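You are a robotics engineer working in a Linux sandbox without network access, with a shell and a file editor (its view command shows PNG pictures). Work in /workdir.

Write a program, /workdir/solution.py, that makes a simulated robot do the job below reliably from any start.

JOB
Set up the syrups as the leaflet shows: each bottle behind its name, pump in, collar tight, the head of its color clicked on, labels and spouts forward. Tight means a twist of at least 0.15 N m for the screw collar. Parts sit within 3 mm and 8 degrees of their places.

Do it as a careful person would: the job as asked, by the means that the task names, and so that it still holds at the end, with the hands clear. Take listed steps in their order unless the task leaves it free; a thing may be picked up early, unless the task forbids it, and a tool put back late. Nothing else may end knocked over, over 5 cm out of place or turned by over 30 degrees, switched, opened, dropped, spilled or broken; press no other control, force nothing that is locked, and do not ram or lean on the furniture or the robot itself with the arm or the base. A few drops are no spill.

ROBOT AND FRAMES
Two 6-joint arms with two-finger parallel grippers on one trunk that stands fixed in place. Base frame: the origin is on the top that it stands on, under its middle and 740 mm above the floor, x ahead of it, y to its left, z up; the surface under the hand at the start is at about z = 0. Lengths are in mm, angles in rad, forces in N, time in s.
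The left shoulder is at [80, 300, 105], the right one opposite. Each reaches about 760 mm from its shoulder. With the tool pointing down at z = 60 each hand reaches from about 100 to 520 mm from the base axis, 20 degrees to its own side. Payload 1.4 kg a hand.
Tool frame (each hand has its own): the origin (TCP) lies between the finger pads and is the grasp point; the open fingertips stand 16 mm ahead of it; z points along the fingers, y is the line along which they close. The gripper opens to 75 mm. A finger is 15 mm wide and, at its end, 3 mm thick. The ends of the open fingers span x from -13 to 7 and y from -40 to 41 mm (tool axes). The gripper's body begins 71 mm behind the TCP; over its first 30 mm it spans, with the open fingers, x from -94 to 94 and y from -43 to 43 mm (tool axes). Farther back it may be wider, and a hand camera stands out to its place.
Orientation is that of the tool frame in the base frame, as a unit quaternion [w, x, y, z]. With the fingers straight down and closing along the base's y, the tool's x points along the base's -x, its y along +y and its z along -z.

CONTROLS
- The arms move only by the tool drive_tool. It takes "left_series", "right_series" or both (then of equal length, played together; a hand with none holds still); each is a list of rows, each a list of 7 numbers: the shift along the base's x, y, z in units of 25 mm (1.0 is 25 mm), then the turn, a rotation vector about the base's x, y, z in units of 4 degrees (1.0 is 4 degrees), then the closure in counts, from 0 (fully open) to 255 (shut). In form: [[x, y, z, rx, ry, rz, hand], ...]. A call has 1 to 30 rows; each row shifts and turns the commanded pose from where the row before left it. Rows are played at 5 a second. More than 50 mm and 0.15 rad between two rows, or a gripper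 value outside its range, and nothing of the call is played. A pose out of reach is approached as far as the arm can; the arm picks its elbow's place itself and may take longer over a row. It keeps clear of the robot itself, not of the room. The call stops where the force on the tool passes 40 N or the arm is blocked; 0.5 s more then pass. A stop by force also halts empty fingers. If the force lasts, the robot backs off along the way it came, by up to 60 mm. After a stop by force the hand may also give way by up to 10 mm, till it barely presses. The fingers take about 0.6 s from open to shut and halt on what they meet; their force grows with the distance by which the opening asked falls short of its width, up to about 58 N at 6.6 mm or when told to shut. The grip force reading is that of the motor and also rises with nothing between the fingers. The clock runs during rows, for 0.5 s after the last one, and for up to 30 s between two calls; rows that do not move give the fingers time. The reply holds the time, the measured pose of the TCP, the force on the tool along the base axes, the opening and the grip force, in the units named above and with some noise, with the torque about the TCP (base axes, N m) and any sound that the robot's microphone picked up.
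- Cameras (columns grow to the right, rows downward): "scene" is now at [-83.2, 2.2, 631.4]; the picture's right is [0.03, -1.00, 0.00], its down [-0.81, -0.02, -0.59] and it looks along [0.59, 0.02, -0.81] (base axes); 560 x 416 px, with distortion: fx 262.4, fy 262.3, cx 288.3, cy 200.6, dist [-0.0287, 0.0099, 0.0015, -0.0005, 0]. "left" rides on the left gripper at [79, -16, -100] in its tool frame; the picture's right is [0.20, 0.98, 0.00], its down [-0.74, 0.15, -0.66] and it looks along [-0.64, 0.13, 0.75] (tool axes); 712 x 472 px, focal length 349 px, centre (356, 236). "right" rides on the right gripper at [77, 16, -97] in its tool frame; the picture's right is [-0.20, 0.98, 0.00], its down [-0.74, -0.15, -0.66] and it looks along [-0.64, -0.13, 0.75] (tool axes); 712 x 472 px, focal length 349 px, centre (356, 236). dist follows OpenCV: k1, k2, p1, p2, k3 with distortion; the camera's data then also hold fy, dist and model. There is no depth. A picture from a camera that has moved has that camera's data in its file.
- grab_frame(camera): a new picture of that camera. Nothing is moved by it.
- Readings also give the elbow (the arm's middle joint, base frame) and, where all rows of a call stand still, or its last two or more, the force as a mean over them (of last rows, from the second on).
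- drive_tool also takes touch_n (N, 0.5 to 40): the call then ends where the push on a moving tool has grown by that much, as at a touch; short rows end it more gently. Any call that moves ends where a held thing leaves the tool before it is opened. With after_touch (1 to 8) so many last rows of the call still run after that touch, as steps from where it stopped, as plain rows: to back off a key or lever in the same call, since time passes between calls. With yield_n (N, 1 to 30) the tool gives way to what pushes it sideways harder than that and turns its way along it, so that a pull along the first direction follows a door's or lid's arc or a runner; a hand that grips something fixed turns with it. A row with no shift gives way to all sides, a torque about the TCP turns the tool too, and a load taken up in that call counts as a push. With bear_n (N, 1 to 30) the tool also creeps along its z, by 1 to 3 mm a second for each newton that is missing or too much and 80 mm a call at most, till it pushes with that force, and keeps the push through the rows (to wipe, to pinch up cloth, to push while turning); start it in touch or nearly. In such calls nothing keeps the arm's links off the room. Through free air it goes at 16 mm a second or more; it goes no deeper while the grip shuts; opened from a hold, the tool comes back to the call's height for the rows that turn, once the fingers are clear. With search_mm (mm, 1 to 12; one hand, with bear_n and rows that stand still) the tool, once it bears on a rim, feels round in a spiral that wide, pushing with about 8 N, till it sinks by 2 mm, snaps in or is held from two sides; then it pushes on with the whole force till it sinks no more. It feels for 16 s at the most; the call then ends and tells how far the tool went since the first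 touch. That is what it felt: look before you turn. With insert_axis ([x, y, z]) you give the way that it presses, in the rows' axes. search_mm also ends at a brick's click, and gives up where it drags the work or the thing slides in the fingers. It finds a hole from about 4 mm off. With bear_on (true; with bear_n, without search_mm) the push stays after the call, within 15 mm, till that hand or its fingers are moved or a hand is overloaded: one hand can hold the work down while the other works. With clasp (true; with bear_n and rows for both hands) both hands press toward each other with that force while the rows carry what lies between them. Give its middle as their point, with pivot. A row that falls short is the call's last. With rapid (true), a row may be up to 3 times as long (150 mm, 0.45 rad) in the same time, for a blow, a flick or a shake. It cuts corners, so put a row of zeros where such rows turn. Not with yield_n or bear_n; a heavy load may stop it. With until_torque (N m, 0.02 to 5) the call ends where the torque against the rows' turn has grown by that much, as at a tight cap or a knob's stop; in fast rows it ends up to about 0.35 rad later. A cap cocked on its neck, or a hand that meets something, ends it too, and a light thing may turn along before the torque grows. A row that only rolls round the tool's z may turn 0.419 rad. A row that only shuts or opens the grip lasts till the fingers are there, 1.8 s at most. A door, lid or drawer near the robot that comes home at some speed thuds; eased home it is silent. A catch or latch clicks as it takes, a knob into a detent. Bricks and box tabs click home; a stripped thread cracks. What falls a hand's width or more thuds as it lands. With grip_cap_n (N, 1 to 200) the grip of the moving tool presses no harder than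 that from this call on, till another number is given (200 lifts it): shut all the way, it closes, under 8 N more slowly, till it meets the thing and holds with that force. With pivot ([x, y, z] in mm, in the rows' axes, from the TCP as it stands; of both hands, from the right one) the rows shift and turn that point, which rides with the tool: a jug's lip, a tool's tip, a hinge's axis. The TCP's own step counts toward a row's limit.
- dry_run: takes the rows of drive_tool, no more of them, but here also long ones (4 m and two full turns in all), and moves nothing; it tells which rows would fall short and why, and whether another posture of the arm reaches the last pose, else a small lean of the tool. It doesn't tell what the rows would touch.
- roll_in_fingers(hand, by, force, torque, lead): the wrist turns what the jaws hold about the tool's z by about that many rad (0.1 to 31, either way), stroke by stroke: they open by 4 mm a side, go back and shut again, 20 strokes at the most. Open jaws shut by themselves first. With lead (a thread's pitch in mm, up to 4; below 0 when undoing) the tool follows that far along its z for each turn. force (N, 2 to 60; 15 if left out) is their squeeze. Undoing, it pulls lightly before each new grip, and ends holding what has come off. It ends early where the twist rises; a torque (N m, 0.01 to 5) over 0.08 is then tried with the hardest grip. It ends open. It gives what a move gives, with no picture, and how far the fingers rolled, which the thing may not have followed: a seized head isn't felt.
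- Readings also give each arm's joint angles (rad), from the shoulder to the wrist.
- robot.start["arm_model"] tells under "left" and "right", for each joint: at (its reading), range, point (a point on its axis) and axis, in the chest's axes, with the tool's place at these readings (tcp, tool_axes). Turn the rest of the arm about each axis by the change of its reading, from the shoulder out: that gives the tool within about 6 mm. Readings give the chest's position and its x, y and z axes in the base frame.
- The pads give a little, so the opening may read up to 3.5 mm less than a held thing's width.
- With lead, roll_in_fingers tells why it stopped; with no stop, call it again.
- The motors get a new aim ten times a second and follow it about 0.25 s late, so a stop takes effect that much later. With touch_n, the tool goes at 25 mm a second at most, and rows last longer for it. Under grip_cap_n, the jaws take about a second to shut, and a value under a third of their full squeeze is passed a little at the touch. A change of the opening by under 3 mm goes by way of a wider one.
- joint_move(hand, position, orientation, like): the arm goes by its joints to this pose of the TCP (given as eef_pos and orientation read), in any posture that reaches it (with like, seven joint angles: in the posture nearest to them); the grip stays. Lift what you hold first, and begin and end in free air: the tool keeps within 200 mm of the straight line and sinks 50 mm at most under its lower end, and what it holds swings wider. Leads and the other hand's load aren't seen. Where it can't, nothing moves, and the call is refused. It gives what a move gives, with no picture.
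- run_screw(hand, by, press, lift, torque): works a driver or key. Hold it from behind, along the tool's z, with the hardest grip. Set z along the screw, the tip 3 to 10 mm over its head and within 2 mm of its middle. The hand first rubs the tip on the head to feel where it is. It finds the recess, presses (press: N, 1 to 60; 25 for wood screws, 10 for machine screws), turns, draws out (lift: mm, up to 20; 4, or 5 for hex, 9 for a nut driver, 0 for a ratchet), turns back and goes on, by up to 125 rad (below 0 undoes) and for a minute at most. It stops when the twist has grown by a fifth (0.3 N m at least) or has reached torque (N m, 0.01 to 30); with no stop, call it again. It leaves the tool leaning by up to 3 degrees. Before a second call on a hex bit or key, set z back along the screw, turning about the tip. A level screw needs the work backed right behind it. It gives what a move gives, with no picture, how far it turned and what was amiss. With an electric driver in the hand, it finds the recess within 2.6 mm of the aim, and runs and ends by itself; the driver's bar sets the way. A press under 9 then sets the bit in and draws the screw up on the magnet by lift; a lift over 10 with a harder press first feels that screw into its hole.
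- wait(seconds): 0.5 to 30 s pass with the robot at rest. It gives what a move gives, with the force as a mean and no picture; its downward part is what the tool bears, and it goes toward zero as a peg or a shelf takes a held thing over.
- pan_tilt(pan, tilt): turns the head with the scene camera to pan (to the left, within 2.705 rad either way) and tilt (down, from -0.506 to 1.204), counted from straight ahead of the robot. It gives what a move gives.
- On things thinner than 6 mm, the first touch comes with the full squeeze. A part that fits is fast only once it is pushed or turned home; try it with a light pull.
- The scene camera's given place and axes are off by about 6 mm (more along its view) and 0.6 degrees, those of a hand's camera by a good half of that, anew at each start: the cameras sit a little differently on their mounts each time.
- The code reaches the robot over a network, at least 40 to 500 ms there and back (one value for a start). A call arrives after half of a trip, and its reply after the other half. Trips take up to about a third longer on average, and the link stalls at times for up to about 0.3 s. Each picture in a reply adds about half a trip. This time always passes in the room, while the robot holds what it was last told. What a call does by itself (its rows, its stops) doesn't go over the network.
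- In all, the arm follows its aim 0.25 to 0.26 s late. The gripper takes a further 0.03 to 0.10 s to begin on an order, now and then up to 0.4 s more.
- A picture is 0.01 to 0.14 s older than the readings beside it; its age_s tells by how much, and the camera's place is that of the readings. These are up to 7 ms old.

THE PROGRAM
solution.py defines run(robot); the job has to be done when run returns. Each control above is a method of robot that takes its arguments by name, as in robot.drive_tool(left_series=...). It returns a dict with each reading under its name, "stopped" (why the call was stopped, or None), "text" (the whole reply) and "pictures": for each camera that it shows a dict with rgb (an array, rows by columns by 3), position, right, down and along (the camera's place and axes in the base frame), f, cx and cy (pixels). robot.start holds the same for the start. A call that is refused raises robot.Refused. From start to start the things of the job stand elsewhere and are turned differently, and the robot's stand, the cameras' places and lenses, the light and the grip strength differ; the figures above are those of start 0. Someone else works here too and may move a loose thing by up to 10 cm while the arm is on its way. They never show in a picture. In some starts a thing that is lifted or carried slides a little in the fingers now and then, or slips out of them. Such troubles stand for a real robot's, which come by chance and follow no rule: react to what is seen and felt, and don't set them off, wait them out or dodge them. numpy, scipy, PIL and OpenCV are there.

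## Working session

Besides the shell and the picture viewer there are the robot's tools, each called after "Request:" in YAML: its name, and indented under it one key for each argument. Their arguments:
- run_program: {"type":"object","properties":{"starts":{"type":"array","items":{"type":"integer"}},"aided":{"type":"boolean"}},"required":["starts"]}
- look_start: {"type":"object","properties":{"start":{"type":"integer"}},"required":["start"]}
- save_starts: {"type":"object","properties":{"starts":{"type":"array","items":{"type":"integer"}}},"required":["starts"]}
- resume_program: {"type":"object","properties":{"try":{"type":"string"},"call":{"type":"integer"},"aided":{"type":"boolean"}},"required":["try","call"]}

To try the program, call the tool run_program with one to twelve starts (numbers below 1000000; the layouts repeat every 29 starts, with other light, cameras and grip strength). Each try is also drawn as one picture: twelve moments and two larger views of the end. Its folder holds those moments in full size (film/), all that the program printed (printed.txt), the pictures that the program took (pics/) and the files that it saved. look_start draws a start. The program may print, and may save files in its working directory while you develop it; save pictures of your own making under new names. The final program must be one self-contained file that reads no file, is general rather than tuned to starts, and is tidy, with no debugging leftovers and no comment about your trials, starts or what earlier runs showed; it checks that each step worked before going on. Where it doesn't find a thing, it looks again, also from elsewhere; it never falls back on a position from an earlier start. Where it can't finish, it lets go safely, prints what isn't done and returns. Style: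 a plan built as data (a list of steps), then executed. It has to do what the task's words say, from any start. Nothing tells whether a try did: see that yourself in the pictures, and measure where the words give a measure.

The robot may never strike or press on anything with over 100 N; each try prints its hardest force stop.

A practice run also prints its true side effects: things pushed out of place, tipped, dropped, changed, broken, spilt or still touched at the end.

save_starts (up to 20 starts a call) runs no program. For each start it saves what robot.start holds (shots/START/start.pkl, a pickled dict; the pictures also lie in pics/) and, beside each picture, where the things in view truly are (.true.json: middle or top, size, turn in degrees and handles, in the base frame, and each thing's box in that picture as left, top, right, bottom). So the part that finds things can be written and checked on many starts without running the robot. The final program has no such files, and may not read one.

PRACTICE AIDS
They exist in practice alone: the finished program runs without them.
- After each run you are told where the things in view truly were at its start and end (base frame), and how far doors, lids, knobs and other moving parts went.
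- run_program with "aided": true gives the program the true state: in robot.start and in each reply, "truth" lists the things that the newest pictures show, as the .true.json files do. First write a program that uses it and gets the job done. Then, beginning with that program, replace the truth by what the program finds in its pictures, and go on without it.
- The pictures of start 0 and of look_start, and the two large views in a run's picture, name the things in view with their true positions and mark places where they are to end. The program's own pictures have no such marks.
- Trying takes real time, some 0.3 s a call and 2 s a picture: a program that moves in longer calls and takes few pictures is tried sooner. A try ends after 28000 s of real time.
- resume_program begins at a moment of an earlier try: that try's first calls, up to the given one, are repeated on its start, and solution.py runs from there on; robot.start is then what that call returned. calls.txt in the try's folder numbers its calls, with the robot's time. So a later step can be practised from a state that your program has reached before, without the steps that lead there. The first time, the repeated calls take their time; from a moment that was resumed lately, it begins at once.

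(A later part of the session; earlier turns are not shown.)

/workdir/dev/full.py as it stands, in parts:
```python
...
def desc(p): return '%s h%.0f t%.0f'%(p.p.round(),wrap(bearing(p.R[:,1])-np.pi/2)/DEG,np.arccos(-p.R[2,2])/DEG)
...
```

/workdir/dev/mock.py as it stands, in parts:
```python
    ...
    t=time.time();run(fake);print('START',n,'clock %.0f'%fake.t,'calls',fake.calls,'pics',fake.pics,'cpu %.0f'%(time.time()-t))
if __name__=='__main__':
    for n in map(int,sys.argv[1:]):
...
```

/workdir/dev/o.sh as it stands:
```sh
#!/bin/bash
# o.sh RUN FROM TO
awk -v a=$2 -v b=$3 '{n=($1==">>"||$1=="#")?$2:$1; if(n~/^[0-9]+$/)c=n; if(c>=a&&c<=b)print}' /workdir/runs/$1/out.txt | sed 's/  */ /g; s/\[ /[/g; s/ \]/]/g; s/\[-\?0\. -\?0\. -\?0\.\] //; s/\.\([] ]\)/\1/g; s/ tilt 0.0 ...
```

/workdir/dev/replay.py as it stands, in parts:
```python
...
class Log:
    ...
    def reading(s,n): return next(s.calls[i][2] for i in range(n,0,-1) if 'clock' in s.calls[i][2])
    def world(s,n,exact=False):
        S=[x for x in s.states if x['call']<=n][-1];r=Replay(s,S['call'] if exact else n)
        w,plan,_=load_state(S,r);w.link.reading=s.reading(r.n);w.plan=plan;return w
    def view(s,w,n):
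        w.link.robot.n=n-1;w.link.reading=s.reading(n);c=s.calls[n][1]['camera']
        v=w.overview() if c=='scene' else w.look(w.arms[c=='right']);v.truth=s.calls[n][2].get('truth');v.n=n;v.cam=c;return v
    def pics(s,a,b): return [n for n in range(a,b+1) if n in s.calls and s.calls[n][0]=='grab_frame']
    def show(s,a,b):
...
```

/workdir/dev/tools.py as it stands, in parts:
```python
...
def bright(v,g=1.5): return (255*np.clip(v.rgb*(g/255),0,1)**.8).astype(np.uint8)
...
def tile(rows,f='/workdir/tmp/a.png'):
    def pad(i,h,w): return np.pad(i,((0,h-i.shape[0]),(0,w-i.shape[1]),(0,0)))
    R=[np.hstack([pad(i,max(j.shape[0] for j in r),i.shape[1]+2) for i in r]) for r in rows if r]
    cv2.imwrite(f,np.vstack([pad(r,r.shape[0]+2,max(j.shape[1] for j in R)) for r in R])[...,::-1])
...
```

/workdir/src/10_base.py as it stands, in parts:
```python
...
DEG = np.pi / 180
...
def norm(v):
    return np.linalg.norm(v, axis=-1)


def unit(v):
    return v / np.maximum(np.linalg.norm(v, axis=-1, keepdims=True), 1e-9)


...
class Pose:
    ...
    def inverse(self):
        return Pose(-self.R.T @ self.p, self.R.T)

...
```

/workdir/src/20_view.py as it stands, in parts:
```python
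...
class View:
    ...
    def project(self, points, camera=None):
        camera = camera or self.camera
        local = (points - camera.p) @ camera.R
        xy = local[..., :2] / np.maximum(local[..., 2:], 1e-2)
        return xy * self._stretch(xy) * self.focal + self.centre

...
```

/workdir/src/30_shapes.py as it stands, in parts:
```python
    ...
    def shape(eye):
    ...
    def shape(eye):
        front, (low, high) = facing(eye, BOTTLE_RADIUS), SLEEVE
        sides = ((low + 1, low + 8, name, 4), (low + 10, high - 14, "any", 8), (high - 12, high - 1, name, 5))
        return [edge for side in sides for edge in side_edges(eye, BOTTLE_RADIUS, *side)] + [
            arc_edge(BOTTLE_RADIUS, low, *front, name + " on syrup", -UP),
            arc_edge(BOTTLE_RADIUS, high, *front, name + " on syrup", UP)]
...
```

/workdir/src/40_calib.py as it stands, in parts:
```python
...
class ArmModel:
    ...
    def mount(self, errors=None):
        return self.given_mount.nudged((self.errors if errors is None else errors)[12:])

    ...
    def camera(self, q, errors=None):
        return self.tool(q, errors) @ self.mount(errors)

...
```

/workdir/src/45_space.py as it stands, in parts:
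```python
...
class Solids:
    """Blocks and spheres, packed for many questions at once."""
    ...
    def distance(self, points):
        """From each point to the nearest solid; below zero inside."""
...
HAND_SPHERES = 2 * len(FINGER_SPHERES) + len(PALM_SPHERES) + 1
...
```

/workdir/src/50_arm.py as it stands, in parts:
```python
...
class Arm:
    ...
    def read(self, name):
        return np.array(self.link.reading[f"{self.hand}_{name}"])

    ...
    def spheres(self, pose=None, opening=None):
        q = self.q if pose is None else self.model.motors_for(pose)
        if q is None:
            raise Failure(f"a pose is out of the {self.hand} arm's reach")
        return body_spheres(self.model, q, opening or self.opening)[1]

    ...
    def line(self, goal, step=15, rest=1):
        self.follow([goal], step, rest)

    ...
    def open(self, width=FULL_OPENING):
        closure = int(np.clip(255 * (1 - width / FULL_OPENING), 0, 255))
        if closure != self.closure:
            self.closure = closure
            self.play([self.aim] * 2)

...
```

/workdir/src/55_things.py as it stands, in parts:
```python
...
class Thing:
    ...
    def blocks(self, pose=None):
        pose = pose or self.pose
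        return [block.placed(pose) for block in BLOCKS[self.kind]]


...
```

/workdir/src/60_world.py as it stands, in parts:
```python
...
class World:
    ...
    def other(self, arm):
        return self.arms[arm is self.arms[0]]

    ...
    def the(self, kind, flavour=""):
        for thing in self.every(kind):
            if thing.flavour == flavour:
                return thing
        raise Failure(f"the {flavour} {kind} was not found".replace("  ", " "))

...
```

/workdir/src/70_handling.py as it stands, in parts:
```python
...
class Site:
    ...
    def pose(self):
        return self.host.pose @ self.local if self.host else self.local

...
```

View /workdir/tmp/a.png

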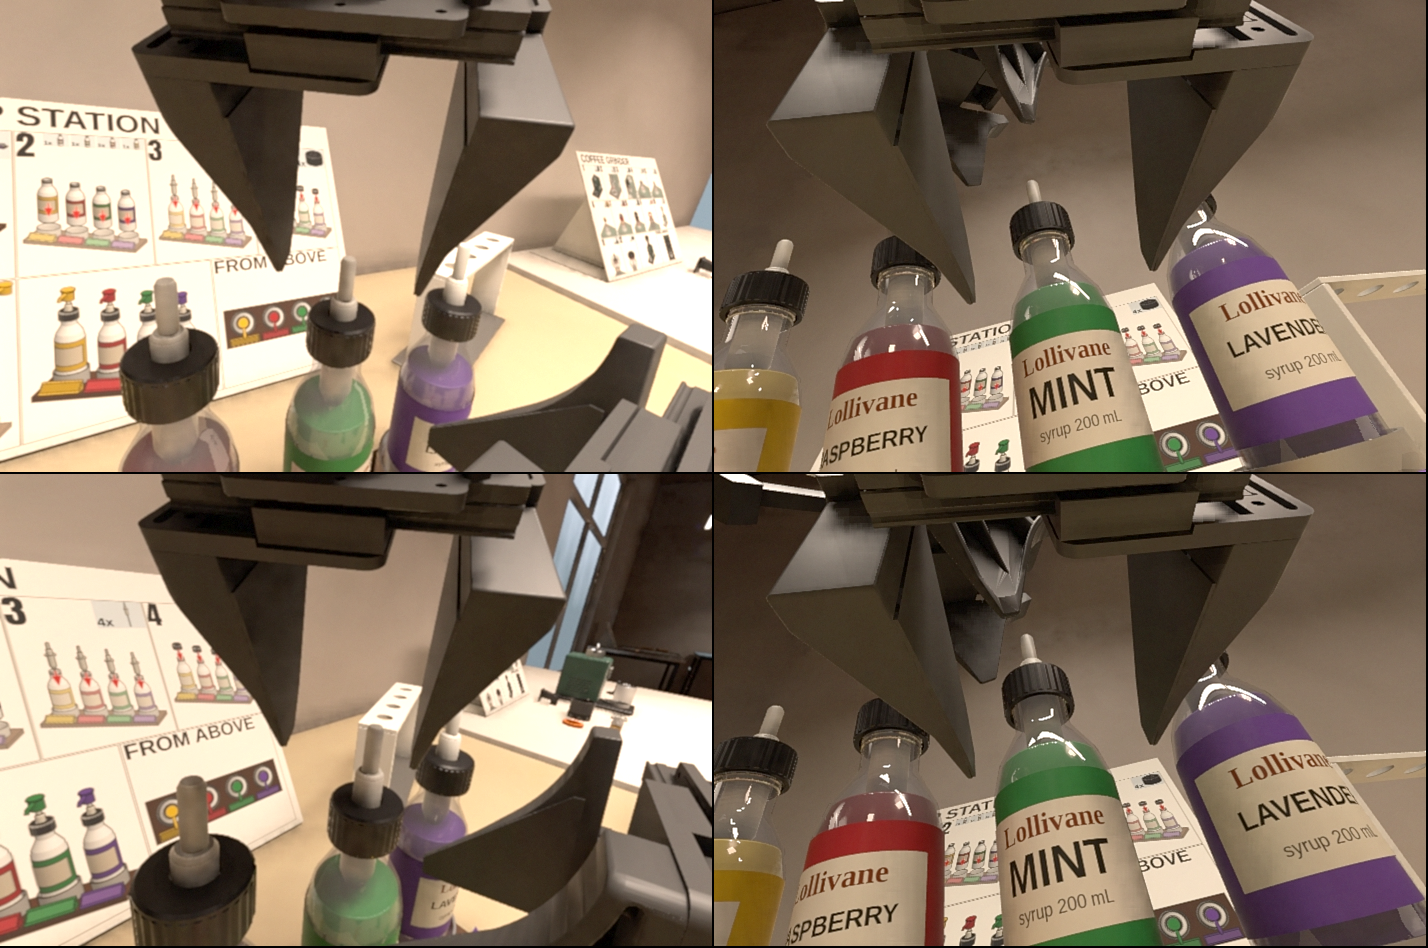

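```bash
cd /workdir; python - <<'EOF'
exec(open('/workdir/dev/replay.py').read())
L=Log('020_start20')
w=L.world(872)
for n in list(range(977,990))+list(range(1013,1027)):
    w.link.reading=L.reading(n);k=L.calls[n][1];a,b=[A.spheres() for A in w.arms];D=cdist(a[:,:3],b[:,:3])-a[:,3:]-b[:,3];i,j=np.unravel_index(D.argmin(),D.shape)
    print(n,list(k)[0][0],*['%s w%.0f F%s T%s |'%(desc(A.pose),A.opening,A.read('force').round(),A.read('ft_torque').round(1)) for A in w.arms],'gap %.1f'%D.min(),i,j)
EOF
```

```text
977 l [277. -71. 181.] h-54 t31 w34 F[ 0. -1.  7.] T[0.2 0.1 0.1] | [281. -74. 115.] h9 t84 w50 F[-0. -0. -0.] T[ 0.1 -0.1  0.1] | gap 8.7 27 48
978 l [279. -72. 181.] h-69 t31 w34 F[-2.  3.  3.] T[-0.1 -0.   0.1] | [281. -75. 115.] h8 t84 w50 F[-1. -0.  0.] T[ 0.2 -0.   0. ] | gap 10.9 21 48
979 l [280. -72. 181.] h-84 t31 w34 F[-5.  6. -0.] T[0.  0.  0.1] | [281. -75. 115.] h8 t84 w50 F[-1.  0. -1.] T[ 0.1 -0.1 -0. ] | gap 14.7 21 48
980 l [281. -71. 180.] h-85 t31 w50 F[ 1. -3.  4.] T[0.1 0.1 0. ] | [281. -75. 115.] h9 t84 w50 F[-0. -0.  0.] T[ 0.1 -0.2 -0. ] | gap 8.1 21 48
981 l [278. -77. 183.] h-40 t32 w50 F[-2.  6. -4.] T[-0.1 -0.  -0. ] | [281. -74. 117.] h8 t84 w50 F[-0. -2.  0.] T[ 0.2 -0.3 -0.1] | gap 4.2 21 47
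982 l [280. -76. 181.] h-40 t32 w50 F[ 2. -6.  5.] T[-0.   0.1  0. ] | [281. -74. 117.] h8 t85 w50 F[-1. -3.  0.] T[ 0.2 -0.4 -0.1] | gap 4.8 1 25
983 l [280. -76. 181.] h-40 t32 w50 F[ 4. -6.  6.] T[0.  0.2 0. ] | [281. -74. 117.] h8 t85 w50 F[-0. -3.  1.] T[ 0.2 -0.4 -0.1] | gap 4.7 1 25
984 l [280. -76. 181.] h-40 t33 w50 F[ 4. -6.  5.] T[0.  0.2 0. ] | [281. -74. 117.] h8 t85 w50 F[-1. -2. -0.] T[ 0.2 -0.4 -0.1] | gap 4.7 1 25
985 l [280. -71. 179.] h-40 t31 w35 F[-2.  7. -1.] T[-0.2 -0.   0.1] | [281. -74. 117.] h8 t85 w50 F[-2. -2.  0.] T[ 0.2 -0.2 -0. ] | gap 9.1 27 47
986 l [281. -71. 179.] h-53 t31 w35 F[ 5. -4.  5.] T[-0.3  0.3  0.2] | [281. -75. 117.] h8 t85 w50 F[-5. -2. -1.] T[ 0.5 -0.2 -0. ] | gap 8.4 27 48
987 l [281. -70. 178.] h-68 t31 w35 F[-2.  6. -0.] T[-0.4  0.4  0.2] | [280. -75. 117.] h8 t85 w50 F[-9. -2. -0.] T[ 0.3 -0.1 -0.1] | gap 11.9 27 48
988 l [283. -69. 178.] h-83 t31 w35 F[-2.  8.  0.] T[-0.2  0.5  0.2] | [280. -75. 116.] h8 t85 w50 F[-12.  -1.  -0.] T[ 0.3 -0.1 -0.1] | gap 15.3 27 32
989 l [281. -71. 178.] h-85 t31 w50 F[ 3. -2.  3.] T[ 0.  -0.   0.1] | [281. -74. 117.] h8 t84 w50 F[-6. -2.  0.] T[0.  0.1 0. ] | gap 8.0 21 32
1013 l [282. -71. 177.] h-52 t32 w36 F[ 6. -4.  4.] T[-0.3  0.5  0.2] | [281. -75. 117.] h8 t85 w50 F[-9. -3. -0.] T[ 0.4 -0.1  0. ] | gap 7.9 27 48
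1014 l [282. -71. 176.] h-67 t31 w36 F[1. 5. 0.] T[-0.4  0.7  0.2] | [280. -75. 117.] h8 t85 w50 F[-14.  -2.  -0.] T[ 0.4 -0.1  0.1] | gap 9.7 27 48
1015 l [282. -70. 176.] h-82 t31 w36 F[-2.  6. -0.] T[-0.2  0.6  0.2] | [279. -75. 117.] h8 t85 w50 F[-13.  -1.   1.] T[ 0.2 -0.2 -0.1] | gap 13.6 27 32
1016 l [282. -71. 176.] h-85 t31 w50 F[ 0.  3. -0.] T[0.  0.1 0. ] | [280. -74. 117.] h8 t84 w50 F[-6. -2.  0.] T[ 0. -0.  0.] | gap 8.8 27 32
1017 l [280. -76. 181.] h-40 t32 w50 F[-2.  7. -5.] T[-0.  -0.  -0.1] | [281. -74. 117.] h8 t85 w50 F[-7. -4. -2.] T[ 0.2 -0.2 -0.2] | gap 4.8 27 47
1018 l [280. -75. 180.] h-40 t31 w50 F[ 2. -1.  2.] T[-0.  -0.1  0.1] | [281. -74. 117.] h8 t85 w50 F[-6. -3. -2.] T[ 0.2 -0.2 -0.1] | gap 4.8 1 25
1019 l [280. -75. 179.] h-40 t31 w50 F[ 4. -3.  5.] T[-0.2  0.2 -0. ] | [281. -74. 117.] h8 t85 w50 F[-7. -4. -2.] T[ 0.4 -0.4  0.1] | gap 3.8 1 25
1020 l [282. -70. 178.] h-39 t31 w36 F[-0.  8. -0.] T[-0.2  0.   0. ] | [280. -74. 117.] h8 t85 w50 F[-9. -4. -1.] T[ 0.4 -0.2  0.1] | gap 10.0 27 47
1021 l [283. -70. 178.] h-50 t31 w36 F[ 5. -3.  6.] T[-0.3  0.3  0.6] | [280. -74. 117.] h8 t85 w50 F[-10.  -4.  -2.] T[ 0.5 -0.1  0.1] | gap 9.8 27 48
1022 l [284. -71. 178.] h-54 t31 w36 F[ 5. -2.  5.] T[-0.3  0.3  0.7] | [280. -75. 117.] h8 t85 w50 F[-11.  -3.  -1.] T[ 0.5 -0.1 -0.1] | gap 10.0 27 48
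1023 l [281. -75. 179.] h-59 t32 w50 F[ 4. -2.  6.] T[-0.1  0.2 -0. ] | [280. -74. 117.] h8 t85 w50 F[-10.  -3.  -2.] T[ 0.4 -0.4  0. ] | gap 3.7 27 48
1024 r [280. -75. 178.] h-59 t32 w50 F[ 4. -2.  4.] T[ 0.   0.2 -0. ] | [280. -75. 117.] h8 t85 w68 F[-2.  0. -0.] T[ 0.1 -0.4 -0. ] | gap 3.8 27 48
1025 r [276. -77. 178.] h-60 t32 w50 F[ 1. -2.  2.] T[ 0. -0. -0.] | [227. -83. 123.] h8 t84 w68 F[ 3. -1. -4.] T[0.  0.  0.1] | gap 35.4 1 13
1026 l [262. -52. 223.] h-60 t31 w50 F[ 0. -0. -3.] T[-0. -0.  0.] | [227. -83. 124.] h8 t84 w68 F[ 3. -0. -3.] T[-0.  -0.   0.1] | gap 56.4 21 49
```

```bash
cd /workdir; dev/o.sh 020_start20 1301 1465 | grep -v swing | cut -c1-150; echo ======; dev/o.sh 020_start0 1397 1473| cut -c1-150;  dev/o.sh 020_start0 1549 1557
```

```text
 1301 twist plan None
 1301 twist plan None
Could not screw the mint collar tight: the hands cannot both get at the mint bottle.
>> 1301 t=1927 cpu=254 bring the lavender label back to the front
 1303 aim left True dist 243 off 22 elev -2
 1306 aim right True dist 193 off 18 elev -3
The rack has been moved.
Could not bring the lavender label back to the front: things have been moved.
>> 1307 t=1952 cpu=260 bring the mint label back to the front
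 1308 aim left True dist 238 off 14 elev 10
 1310 aim right True dist 308 off 5 elev 25
 1311 confirm mint bottle [-3.6 -2.3 1.6] [err [-4.8 3.4 1.1] yaw -5/-4]
 1311 front mint bottle -5.5 doubt 4 [err [-4.8 3.4 -0.5] yaw -6/-4]
Done: bring the mint label back to the front.
>> 1311 t=1961 cpu=262 bring the raspberry label back to the front
 1312 aim left True dist 238 off 14 elev 10
 1314 aim right True dist 308 off 3 elev 14
 1315 confirm raspberry bottle [5.8 -2.5 0.3] [err [-5.3 4.7 -0.2] yaw -6/-10]
 1315 front raspberry bottle -10.5 doubt 2 [err [-5.3 4.7 -0.5] yaw -11/-10]
 1315 close_on collar right [268 2 177] h49 t31
 1318 confirm collar [-0.2 -1.3 -0.5] [err [-5.5 3.4 -0.5] yaw -11/-52]
 1320 confirm collar [1.1 1.3 -1.5] [err [-4.4 4.7 -1.5] yaw -11/-52]
 1323 closed 34.4 [0.7 0.2 -1.9] [-0.1 0.1 -0]
 1326 aim left True dist 245 off 14 elev 10
 1329 aim right True dist 309 off 9 elev 24
 1330 confirm raspberry bottle [-1.2 0.2 0] [err [-5.6 4.9 -0.5] yaw -3/-3]
 1330 front raspberry bottle -4.0 doubt 2 [err [-5.6 4.9 -0.5] yaw -4/-3]
Done: bring the raspberry label back to the front.
>> 1330 t=1989 cpu=266 bring the lemon label back to the front
 1331 aim left True dist 237 off 2 elev 25
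 1333 aim right True dist 308 off 9 elev 25
 1334 confirm lemon bottle [1 1.1 0.2] [err [-6.8 4.2 -0.3] yaw -5/-5]
 1334 front lemon bottle -5.0 doubt 1 [err [-6.8 4.2 -0.5] yaw -5/-5]
Done: bring the lemon label back to the front.
>> 1334 t=1995 cpu=267 bring the lavender label back to the front
 1334 aim left True dist 421 off 25 elev 14
 1336 aim right True dist 236 off 18 elev 25
 1337 confirm lavender bottle [0.6 -2.4 -0.6] [err [-3.8 3.8 -1.1] yaw -6/5]
 1337 front lavender bottle 10.0 doubt 3 [err [-3.8 3.8 -0.5] yaw 10/5]
 1337 close_on collar left [262 -154 177] h-50 t39
 1341 confirm collar [1.2 -0.1 -1.2] [err [-2.6 3.7 -1.2] yaw 10/42]
 1343 confirm collar [-0.1 -0 -0.7] [err [-2.7 3.7 -0.7] yaw 10/42]
 1344 closed 34.9 [0.1 -0.6 -1.4] [0.1 -0.2 -0.5]
 1349 aim left True dist 236 off 14 elev 10
 1351 aim right True dist 189 off 22 elev -6
 1352 confirm lavender bottle [-3.5 0.9 1.2] [err [-6.3 3.6 0.7] yaw -3/-8]
 1352 front lavender bottle -9.0 doubt 1 [err [-6.3 3.6 -0.5] yaw -9/-8]
 1352 close_on collar left [260 -153 177] h-69 t39
 1355 confirm collar [2.2 -1.3 -0.5] [err [-4.1 2.3 -0.5] yaw -9/29]
 1358 confirm collar [-1.3 -0.3 -0.5] [err [-5.4 2 -0.5] yaw -9/29]
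 1363 closed 34.6 [1.2 0.3 -1.5] [0 -0.1 -0]
 1369 aim left True dist 238 off 15 elev 24
 1370 aim right True dist 186 off 23 elev -6
 1371 confirm lavender bottle [-1.4 1.9 1.5] [err [-5.8 2.9 1] yaw -3/-2]
 1371 front lavender bottle -4.0 doubt 1 [err [-5.8 2.9 -0.5] yaw -4/-2]
Done: bring the lavender label back to the front.
>> 1371 t=2055 cpu=274 click the lavender head on
 1372 close_on lavender head right [180 -12 22] h33 t39
 1376 confirm lavender head [-0.1 0.5 0.6] [0 0 0.2] [err [-7.1 4.4 0.6] yaw -7/-7]
 1378 confirm lavender head [1.1 0.2 0.4] [err [-6 4.5 0.4] yaw -7/-7]
 1380 closed 24.3 [0.1 0.9 0.2] [0.1 0.2 0.1]
 1382 aim left True dist 238 off 29 elev 10
 1386 hold lavender head [1.3 -1.2 0.1] [0.6 -1.2 -1.8] pres [[0.72, 0.86], [0.59, 0.61]] [err [-5 3.9 -0.2] tilt 2.0/1.0 yaw -5/-4]
 1386 site [0.6 -0 -0.3] [err [-5.3 2.9 -0.8] yaw -4/-2]
 1389 hold lavender head [-0.6 -0.3 0] [-0.1 -0.2 0.4] pres [[0.76, 0.84], [0.58, 0.61]] [err [-5 3.3 0.3] tilt 0.3/1.0 yaw -3/-3]
 1389 site [0.5 -0 -0.3] [err [-5.3 2.9 -0.8] yaw -4/-2]
 1389 lower from [-0.7 -0.3 22.7] [0.1 -0.3 0.4] right [258 -155 247] h38 t38
 1395 lowered 6.1 [2.4 2 6.1] [0.5 -0.8 -0.1] lag [5.4 3.2 4.1] [1 -2.1 0.6] [1 -1.2 6.6]
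 # 1400 ['heard: snap']
 1400 pressed True [-0.2 -0.5 0.6] [-0.1 0.7 -0.1] lag [15.5 9.3 9.3] [3 -4.6 0.8] [0.1 1.1 8.2]
 1405 over seat lavender head 0.9 [err [-6.8 3.6 0] tilt 0.0/1.0 yaw -3/-2]
Done: click the lavender head on.
>> 1405 t=2111 cpu=282 click the mint head on
Could not click the mint head on: the collar of the mint bottle is not tight.
>> 1405 t=2111 cpu=282 click the raspberry head on
 1406 close_on raspberry head right [99 43 22] h-3 t15
 1409 confirm raspberry head [-5.9 3.1 -0.5] [0 0 -1.2] [err [-15.1 0.8 2.5] tilt 0.0/85.0 yaw 6/54]
 1411 confirm raspberry head [0.1 2.1 -0.2] [err [-15 2.9 2.8] tilt 0.0/85.0 yaw 6/54]
 1418 closed 23.9 [0.9 0.5 0.7] [-0.4 -0.3 -0.1]
 1419 aim left False dist 426 off 10 elev 42
 1421 aim left False dist 426 off 10 elev 42
 1423 hold raspberry head [-6.8 -0.1 -6.6] [1.6 10.6 1.3] pres [[0.0, 0.0], [0.33, 0.86]] [err [-18.4 4 -2.4] tilt 10.7/92.0 yaw 2/92]
 1427 hold raspberry head [-0.6 -0.2 0.1] [-0 0 -0.6] pres [[0.0, 0.0], [0.35, 0.88]] [err [-18.1 4.1 -4.2] tilt 0.5/92.0 yaw -1/86]
 1427 lower from [-0.2 -0.1 22.7] [0.1 0.5 -0.8] right [130 81 52] h-12 t25
 1438 lowered -4.7 [-0.2 -1.4 -4.7] [-0.2 -0 0.1] lag [-3.4 -3.3 3.7] [-0.2 0.3 0.9] [0.3 -2.1 8.2]
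 1442 close_on raspberry head left [128 81 22] h-30 t39
 1446 confirm raspberry head [1.9 5.1 0.2] [0 0 -0.1] [err [-18.1 4 3.2] tilt 0.0/85.0 yaw 0/66]
 1449 confirm raspberry head [-1.1 0.8 -0.9] [0 0 -4.9] [err [-19.2 6 2.1] tilt 0.0/85.0 yaw -5/66]
 1452 closed 23.2 [-0.3 -1.6 -0.8] [-0.1 0.1 0.4]
 1455 aim right True dist 243 off 1 elev 10
 1459 hold raspberry head [4.8 -0.4 0.7] [-5.6 -9.2 -1.2] pres [[0.45, 0.64], [0.1, 0.84]] [err [-17.2 8 -1.7] tilt 10.5/91.0 yaw -3/61]
 1459 site [-0.1 0.6 -0.9] [err [-5.7 5.5 -1.4] yaw -4/-3]
 1463 hold raspberry head [6.7 -3.1 -2.7] [-5.7 -9.4 -1.7] pres [[0.32, 0.73], [0.39, 0.84]] [err [-12.3 6.3 -4] tilt 11.3/90.0 yaw -5/76]
 1463 site [-0.1 0.4 -0.8] [err [-5.7 5.3 -1.3] yaw -4/-3]
Could not click the raspberry head on: a pose is out of the left arm's reach.
>> 1463 t=2204 cpu=298 click the raspberry head on
 1464 aim right True dist 309 off 34 elev 10
======
 1397 confirm lemon bottle [-0.4 -1.5 -0.3] [err [-12.8 6.1 -0.8] yaw -0/-1]
 1397 front lemon bottle -0.0 doubt 1 [err [-12.8 6.1 -0.5] yaw -0/-1]
Done: bring the lemon label back to the front.
>> 1397 t=2396 cpu=253 click the lavender head on
 1398 close_on lavender head right [209 43 22] h96 t39
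 1401 confirm lavender head [0.4 0.1 0.1] [0 0 -0.3] [err [-12.4 5.8 0.1] yaw 95/96]
 1404 confirm lavender head [-1.3 -0 0.6] [err [-13.7 5.8 0.6] yaw 96/96]
 1405 closed 24.8 [0.6 0.5 0.4] [-0.2 -0.1 0.2]
 1406 aim left False dist 434 off 22 elev -4
 1409 aim left True dist 247 off 20 elev 7
 1411 hold lavender head [-2.8 1.4 -1.5] [0.2 0 1.9] pres [[0.73, 0.86], [0.45, 0.68]] [err [-11.8 4.7 0] tilt 0.7/1.0 yaw 2/0]
 1411 site [-1.3 -1.1 -0.1] [err [-11.5 4.9 -0.6] yaw 1/1]
 1414 hold lavender head [0.5 -0.1 0.2] [-0.1 -0.7 -1.8] pres [[0.77, 0.84], [0.44, 0.71]] [err [-11.5 5.7 0.6] tilt 0.6/0.0 yaw -1/-1]
 1414 site [-1.4 -0.7 -0.1] [err [-11.6 5.3 -0.6] yaw 1/1]
 1416 lower from [0.4 0.1 22.3] [0 -0.3 -0.9] right [323 -105 247] h-1 t38
 1422 lowered 5.0 [2.8 1.7 5] [0.5 -1.1 0] lag [3.3 2.1 3.7] [0.7 -0.9 -0.1] [0.7 2 8.3]
 # 1427 ['heard: snap']
 1427 pressed True [-0.6 -0.1 -1.4] [-0.1 0.4 0] lag [10 6.6 7.2] [2 -2.9 -0.6] [1.4 3.3 10.9]
 1432 over seat lavender head 0.1 [err [-10.2 6.1 0] yaw -0/0]
Done: click the lavender head on.
>> 1432 t=2447 cpu=257 click the mint head on
 1433 close_on mint head right [193 -164 22] h103 t39
 1435 confirm mint head [-0.4 0.5 0.4] [err [-11.8 5.9 0.4] yaw 93/93]
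 1437 confirm mint head [-0.4 -0.5 1.3] [0 0 -0.1] [err [-12.3 5.4 1.3] yaw 93/93]
 1439 closed 24.3 [0.2 0.5 0.5] [-0 0.3 -0.1]
 1441 aim left True dist 246 off 10 elev 7
 1445 hold mint head [-0.7 1.1 -0.6] [-0 0 -0.7] pres [[0.72, 0.86], [0.39, 0.77]] [err [-11.2 6.8 -0.5] tilt 0.7/1.0 yaw -0/0]
 1445 site [1 0.7 -0.1] [err [-11.1 7 -0.6] yaw 2/1]
 1452 hold mint head [-0.7 -0.1 0.4] [0 -0.5 0.3] pres [[0.71, 0.86], [0.4, 0.75]] [err [-10.5 5 0.1] tilt 0.6/0.0 yaw 0/1]
 1452 site [1.8 -0.8 -0.5] [err [-10.4 5.5 -1] yaw 2/1]
 1456 lower from [0.1 0.4 22.7] [0.1 -0.3 0.1] right [324 -25 247] h11 t39
 1462 lowered 6.1 [1.3 1.9 6.1] [0.6 -0.7 -0.1] lag [1.7 1.5 4.1] [0.7 -0.2 -0.1] [-2.8 -3.3 -2]
 # 1468 ['heard: snap']
 1468 pressed True [-0.6 0.2 -1.7] [-0.1 0.4 0.2] lag [8.7 8.4 10] [3 -2.3 -0.3] [-2.5 -3 5.7]
 1473 over seat mint head 0.1 [err [-12.2 6.3 0] yaw 0/1]
Done: click the mint head on.
>> 1473 t=2506 cpu=263 click the raspberry head on
 1549 over seat lemon head 0.2 [err [-12.8 6.1 0] tilt 0.0/1.0 yaw 0/1]
Done: click the lemon head on.
>> 1549 t=2619 cpu=275 see that the lavender spout and label face forward
 1551 aim left True dist 317 off 5 elev 7
 1553 aim right True dist 240 off 3 elev 24
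 1554 confirm lavender bottle [-0.3 0.3 -0.3] [err [-9.5 6.3 -0.8] yaw 1/2]
 1554 front lavender bottle 2.0 doubt 1 [err [-9.5 6.3 -0.5] yaw 2/2]
 1554 aim left True dist 323 off 10 elev -14
 1556 aim right True dist 239 off 5 elev 9
 1557 confirm lavender bottle [-0.7 0.7 -0.2] [err [-10.3 7 -0.7] yaw 2/2]
 1557 front lavender head 0.5 doubt 0 [err [-11.3 6.9 0] yaw 1/0]
 1557 over seat lavender head 0.3 [err [-11.3 6.9 0] yaw 1/0]
Done: see that the lavender spout and label face forward.
>> 1557 t=2634 cpu=278 see that the mint spout and label face forward
 1557 aim left True dist 266 off 7 elev 8
```

```bash
cd /workdir; cat > dev/moves.py <<'EOF'
exec(open('/workdir/dev/replay.py').read())
def moves(run):
    L=Log(run);known=[]
    for n,(c,k,r) in [(0,('grab_frame',{},L.start))]+list(L.calls.items()):
        if c!='grab_frame': continue
        for t in r.get('truth') or []:
            low=t['centre'][2]<(30 if 'collar' in t['name'] or 'head' in t['name'] else 85 if 'bottle' in t['name'] else 100)
            if not low: continue
            m=[u for u in known if u['name']==t['name'] and norm(np.subtract(u['centre'],t['centre']))<3.5 and abs(u.get('tilt',0)-t.get('tilt',0))<10]
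            if m: m[0]['last']=n;continue
            if n>63:
                u=min([u for u in known if u['name']==t['name']],key=lambda u:norm(np.subtract(u['centre'],t['centre'])),default=None)
                print(run,n,t['name'],t['centre'],'tilt',t.get('tilt'),'<-',u and (u['centre'],u['last']))
            known.append(dict(t,last=n))
if __name__=='__main__':
    for r in sys.argv[1:]: moves(r.split('/')[-1])
EOF
python dev/moves.py runs/020*
```

```text
020_start0 581 screw collar [307.0, -435.0, 10.0] tilt 0 <- ([313.0, -440.0, 10.0], 570)
020_start14 73 pump rack [375.0, -40.0, 22.0] tilt 0 <- None
020_start14 77 drying stand [501.0, -377.0, 68.0] tilt 0 <- None
020_start20 79 pump rack [275.0, -40.0, 22.0] tilt 0 <- None
020_start20 84 lavender syrup bottle [241.0, 182.0, 78.0] tilt 0 <- ([243.0, 198.0, 78.0], 69)
020_start20 136 drying stand [430.0, -359.0, 68.0] tilt 0 <- None
020_start20 688 screw collar [334.0, -484.0, 10.0] tilt 0 <- ([309.0, -377.0, 10.0], 522)
020_start20 1188 pump head [97.0, 44.0, 9.0] tilt 85 <- ([103.0, 52.0, 12.0], 1045)
020_start20 1190 pump rack [264.0, -40.0, 22.0] tilt 0 <- ([275.0, -40.0, 22.0], 692)
020_start20 1442 pump head [136.0, 81.0, 9.0] tilt 85 <- ([103.0, 52.0, 12.0], 1045)
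020_start20 1485 pump head [368.0, 199.0, 9.0] tilt 85 <- ([136.0, 81.0, 9.0], 1449)
020_start20 1840 pump head [378.0, -113.0, 9.0] tilt 85 <- ([169.0, -80.0, 12.0], 1840)
```

```bash
cd /workdir; python - <<'EOF'
exec(open('/workdir/dev/replay.py').read())
L=Log('020_start20')
w=L.world(1040);h=w.the('head','raspberry');S=Solids(h.blocks());print(h.pose.p)
for n in list(range(1045,1051))+list(range(1183,1189)):
    w.link.reading=L.reading(n);A=w.arms[1];s=A.spheres();d=S.distance(s[:,:3])-s[:,3];print(n,desc(A.pose),(A.q/DEG).round(),'gap %.1f'%d.min(),d.argmin(),s[d.argmin()],A.read('force'),'cam',(A.pose@A.model.mount()).p)
print(HAND_SPHERES,len(s))
print([t for t in L.calls[1190][2]['truth'] if 'rack' in t['name']])
V=[L.view(w,n) for n in(1038,1190)]
EOF
ls runs/020_start20/film; grep -n "^104[5-9] \|^118[5-8] " runs/020_start20/calls.txt; dev/o.sh 020_start20 680 700
```

```text
[109.93  57.89   0.  ]
1045 [222.   1. 101.] h-1 t84 [ 90.  13. 119.  49.  84.  92.] gap 4.8 56 [106.7   19.26  31.24  22.  ] [ 0.9 -3.1  1.3] cam [115.76  14.97  35.1 ]
1046 [273.   6.  97.] h0 t84 [ 80.   7. 137. -23.  79.  32.] gap 23.5 56 [157.51  24.07  27.04  22.  ] [-2.  -0.3  3.2] cam [166.42  19.06  30.3 ]
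1047 [271.   5.  95.] h0 t84 [ 81.   7. 138. -22.  79.  32.] gap 22.9 56 [155.76  22.59  25.64  22.  ] [ 0.7  3.5 -2. ] cam [164.7   17.61  28.9 ]
1048 [272.   5.  95.] h0 t84 [ 81.   7. 138. -22.  79.  33.] gap 22.4 56 [155.72  23.36  25.88  22.  ] [-0.1  5.9 -0.3] cam [164.67  18.36  29.1 ]
1049 [272.   5.  95.] h0 t84 [ 81.   7. 138. -22.  79.  33.] gap 22.4 56 [155.72  23.36  25.88  22.  ] [0.5 5.  0.5] cam [164.67  18.36  29.1 ]
1050 [272.   5.  95.] h0 t84 [ 81.   7. 138. -22.  79.  33.] gap 22.4 56 [155.72  23.36  25.88  22.  ] [0.4 4.6 0.2] cam [164.67  18.36  29.1 ]
1183 [271.   5.  95.] h1 t84 [ 81.   6. 138. -22.  78.  33.] gap 22.0 56 [155.01  23.04  25.94  22.  ] [0.4 1.6 0. ] cam [163.98  18.07  29.13]
1184 [271.   5.  95.] h1 t84 [ 81.   6. 138. -22.  78.  33.] gap 22.0 56 [155.01  23.04  25.94  22.  ] [0.9 1.6 0.4] cam [163.98  18.07  29.13]
1185 [271.   6.  95.] h1 t84 [ 81.   7. 138. -23.  79.  32.] gap 21.8 56 [155.06  23.55  26.04  22.  ] [-0.6 -0.4  3.5] cam [164.02  18.56  29.28]
1186 [216.   6. 104.] h0 t85 [ 91.  14. 117.  53.  85.  96.] gap 2.9 56 [101.11  22.67  32.63  22.  ] [ 2.7 -3.7  0.5] cam [110.18  18.66  36.6 ]
1187 [216.   5. 105.] h0 t85 [ 91.  15. 116.  56.  85.  98.] gap 3.1 56 [101.19  22.63  33.31  22.  ] [ 1.7 -3.4  0.5] cam [110.26  18.67  37.31]
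1188 [216.   5. 105.] h0 t85 [ 91.  15. 116.  56.  85.  98.] gap 3.1 56 [101.19  22.63  33.31  22.  ] [ 1.7 -3.4  0.5] cam [110.26  18.67  37.31]
57 71
[{'name': 'pump rack', 'centre': [264.0, -40.0, 22.0], 'size': [330.0, 94.0, 44.0], 'yaw': -93.0, 'tilt': 0, 'foot_top_z': [0.0, 44.0]}]
00_0s.png
01_195s.png
02_541s.png
03_706s.png
04_1074s.png
05_1473s.png
06_1919s.png
07_2057s.png
08_2471s.png
09_2641s.png
10_3082s.png
11_3580s.png
1045:1045 1495.1 s grab_frame
1046:1046 1497.7 s drive_tool
1047:1047 1498.7 s drive_tool
1048:1048 1500.4 s drive_tool
1049:1049 1502.6 s drive_tool
1185:1185 1723.5 s drive_tool
1186:1186 1726.0 s drive_tool
1187:1187 1728.2 s drive_tool
1188:1188 1728.2 s grab_frame
 684 lowered -0.2 [0.5 -0.2 -0.2] [0 -0.5 0.2] lag [1.1 2.4 4.6] [-0.7 -0.7 -0.7] [-0.2 -0.2 14]
 688 close_on collar right [328 -479 19] h-30 t39
 690 confirm collar [-0.3 -1.2 0.1] [err [-4.3 2.8 0.1] yaw -50/-49]
 692 confirm collar [-0.4 -0.6 0.7] [err [-4.7 2.3 0.7] yaw -50/-49]
 693 closed 34.3 [0.6 -0.3 0.6] [-0.1 -0.3 0.3]
 695 aim left True dist 191 off 13 elev -16
 700 hold collar [-0.6 -3.4 -0.2] [-0.2 0 0] pres [[0.35, 0.58], [0.48, 0.62]] [err [-5.9 4.1 -0.5] tilt 0.6/1.0 yaw 39/41]
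 700 site [-0.9 0 0.8] [err [-7.3 3.9 0.3] yaw -2/-1]
```

```bash
cd /workdir; rm -f tmp/a.png; python - <<'EOF'
exec(open('/workdir/dev/replay.py').read())
L=Log('020_start0');w=L.world(100);C=[]
for n in L.pics(70,1580):
    c=L.calls[n][1]['camera']
    if c=='scene': continue
    w.link.reading=L.reading(n);A=w.arms[c=='right'];B=w.other(A);cam=A.pose@A.model.mount();o=B.pose@B.model.mount();l=cam.inverse()(o.p)
    if l[2]>0 and abs(l[0]/l[2])<.8 and -.55<l[1]/l[2]<0: C.append((norm(l),n,unit(o.inverse()(cam.p))))
C.sort(key=lambda e:e[0]);S=[]
for c in C:
    if all(c[2]@s[2]<.85 for s in S): S.append(c)
R=[]
for d,n,u in S[:4]:
    v=L.view(w,n);B=w.arms[v.cam=='left'];im=cv2.resize(bright(v,2.5),None,fx=2,fy=2);o=B.pose@B.model.mount()
    for s in B.spheres()[HAND_SPHERES-4:HAND_SPHERES]:
        p=v.project(s[:3])*2;cv2.circle(im,tuple(p.astype(int)),int(2*349*s[3]/v.camera.inverse()(s[:3])[2]),(0,255,255),1)
    p=np.clip(v.project(o.p)*2,160,np.array(im.shape[1::-1])-160).astype(int);R.append(im[p[1]-160:p[1]+160,p[0]-160:p[0]+160]);print(n,d,u)
tile([R])
EOF
```

```text
1552 309.151499182255 [ 0.62 -0.43  0.65]
640 326.86466039681983 [-0.98  0.2   0.05]
602 344.286846023478 [0.31 0.14 0.94]
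859 353.2231398294459 [-0.33 -0.55  0.76]
```

View /workdir/tmp/a.png

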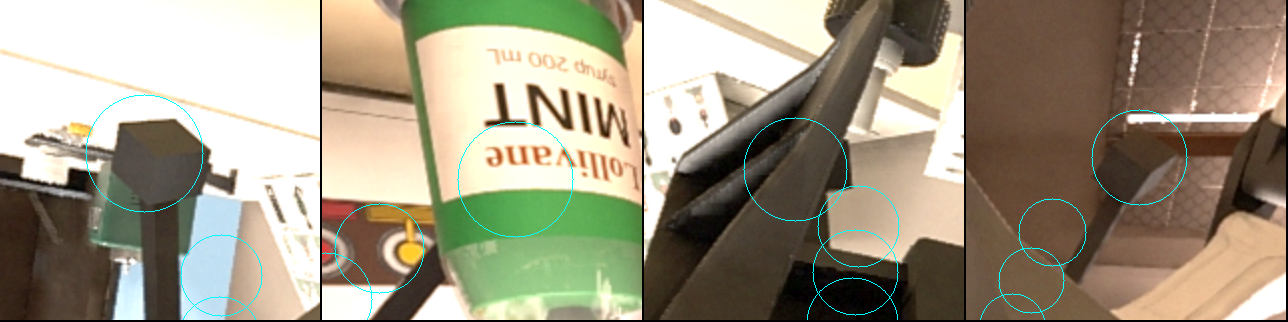

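```bash
cd /workdir; rm -f tmp/a.png; python - <<'EOF'
exec(open('/workdir/dev/replay.py').read())
L=Log('020_start0');w=L.world(100);R=[]
for n in (1552,859,1553,1191):
    v=L.view(w,n);B=w.arms[v.cam=='left'];im=cv2.resize(bright(v,2.5),None,fx=2,fy=2);o=B.pose@B.model.mount();c=o((0,0,-12))
    for e,col in(((0,0,-110),(255,0,0)),((0,0,-135),(0,255,0)),((0,0,-160),(0,0,255))):
        cv2.line(im,tuple((v.project(c)*2).astype(int)),tuple((v.project(B.pose(e))*2).astype(int)),col,1)
    for s in B.spheres()[HAND_SPHERES-7:HAND_SPHERES-4]:
        p=v.project(s[:3])*2;cv2.circle(im,tuple(p.astype(int)),int(2*349*s[3]/v.camera.inverse()(s[:3])[2]),(0,255,255),1)
    p=np.clip(v.project(B.pose((10,0,-120)))*2,190,np.array(im.shape[1::-1])-190).astype(int);R.append(im[p[1]-190:p[1]+190,p[0]-190:p[0]+190])
tile([R])
EOF
```

```text
Traceback (most recent call last):
  File "<stdin>", line 4, in <module>
  File "<string>", line 13, in view
KeyError: 'camera'
```

View /workdir/tmp/a.png

```text
The path /workdir/tmp/a.png does not exist. Please provide a valid path.
```

```bash
cd /workdir; rm -f tmp/a.png; python - <<'EOF'
exec(open('/workdir/dev/replay.py').read())
L=Log('020_start0');w=L.world(100);R=[]
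for n in (1552,859,1554,1557):
    v=L.view(w,n);B=w.arms[v.cam=='left'];im=cv2.resize(bright(v,2.5),None,fx=2,fy=2);o=B.pose@B.model.mount();c=o((0,0,-12))
    for e,col in(((0,0,-110),(255,0,0)),((0,0,-135),(0,255,0)),((0,0,-160),(0,0,255))):
        cv2.line(im,tuple((v.project(c)*2).astype(int)),tuple((v.project(B.pose(e))*2).astype(int)),col,1)
    for s in B.spheres()[HAND_SPHERES-7:HAND_SPHERES-4]:
        p=v.project(s[:3])*2;cv2.circle(im,tuple(p.astype(int)),abs(int(2*349*s[3]/v.camera.inverse()(s[:3])[2])),(0,255,255),1)
    p=np.clip(v.project(B.pose((10,0,-120)))*2,190,np.array(im.shape[1::-1])-190).astype(int);R.append(im[p[1]-190:p[1]+190,p[0]-190:p[0]+190])
tile([R])
EOF
```

```text
(no output)
```

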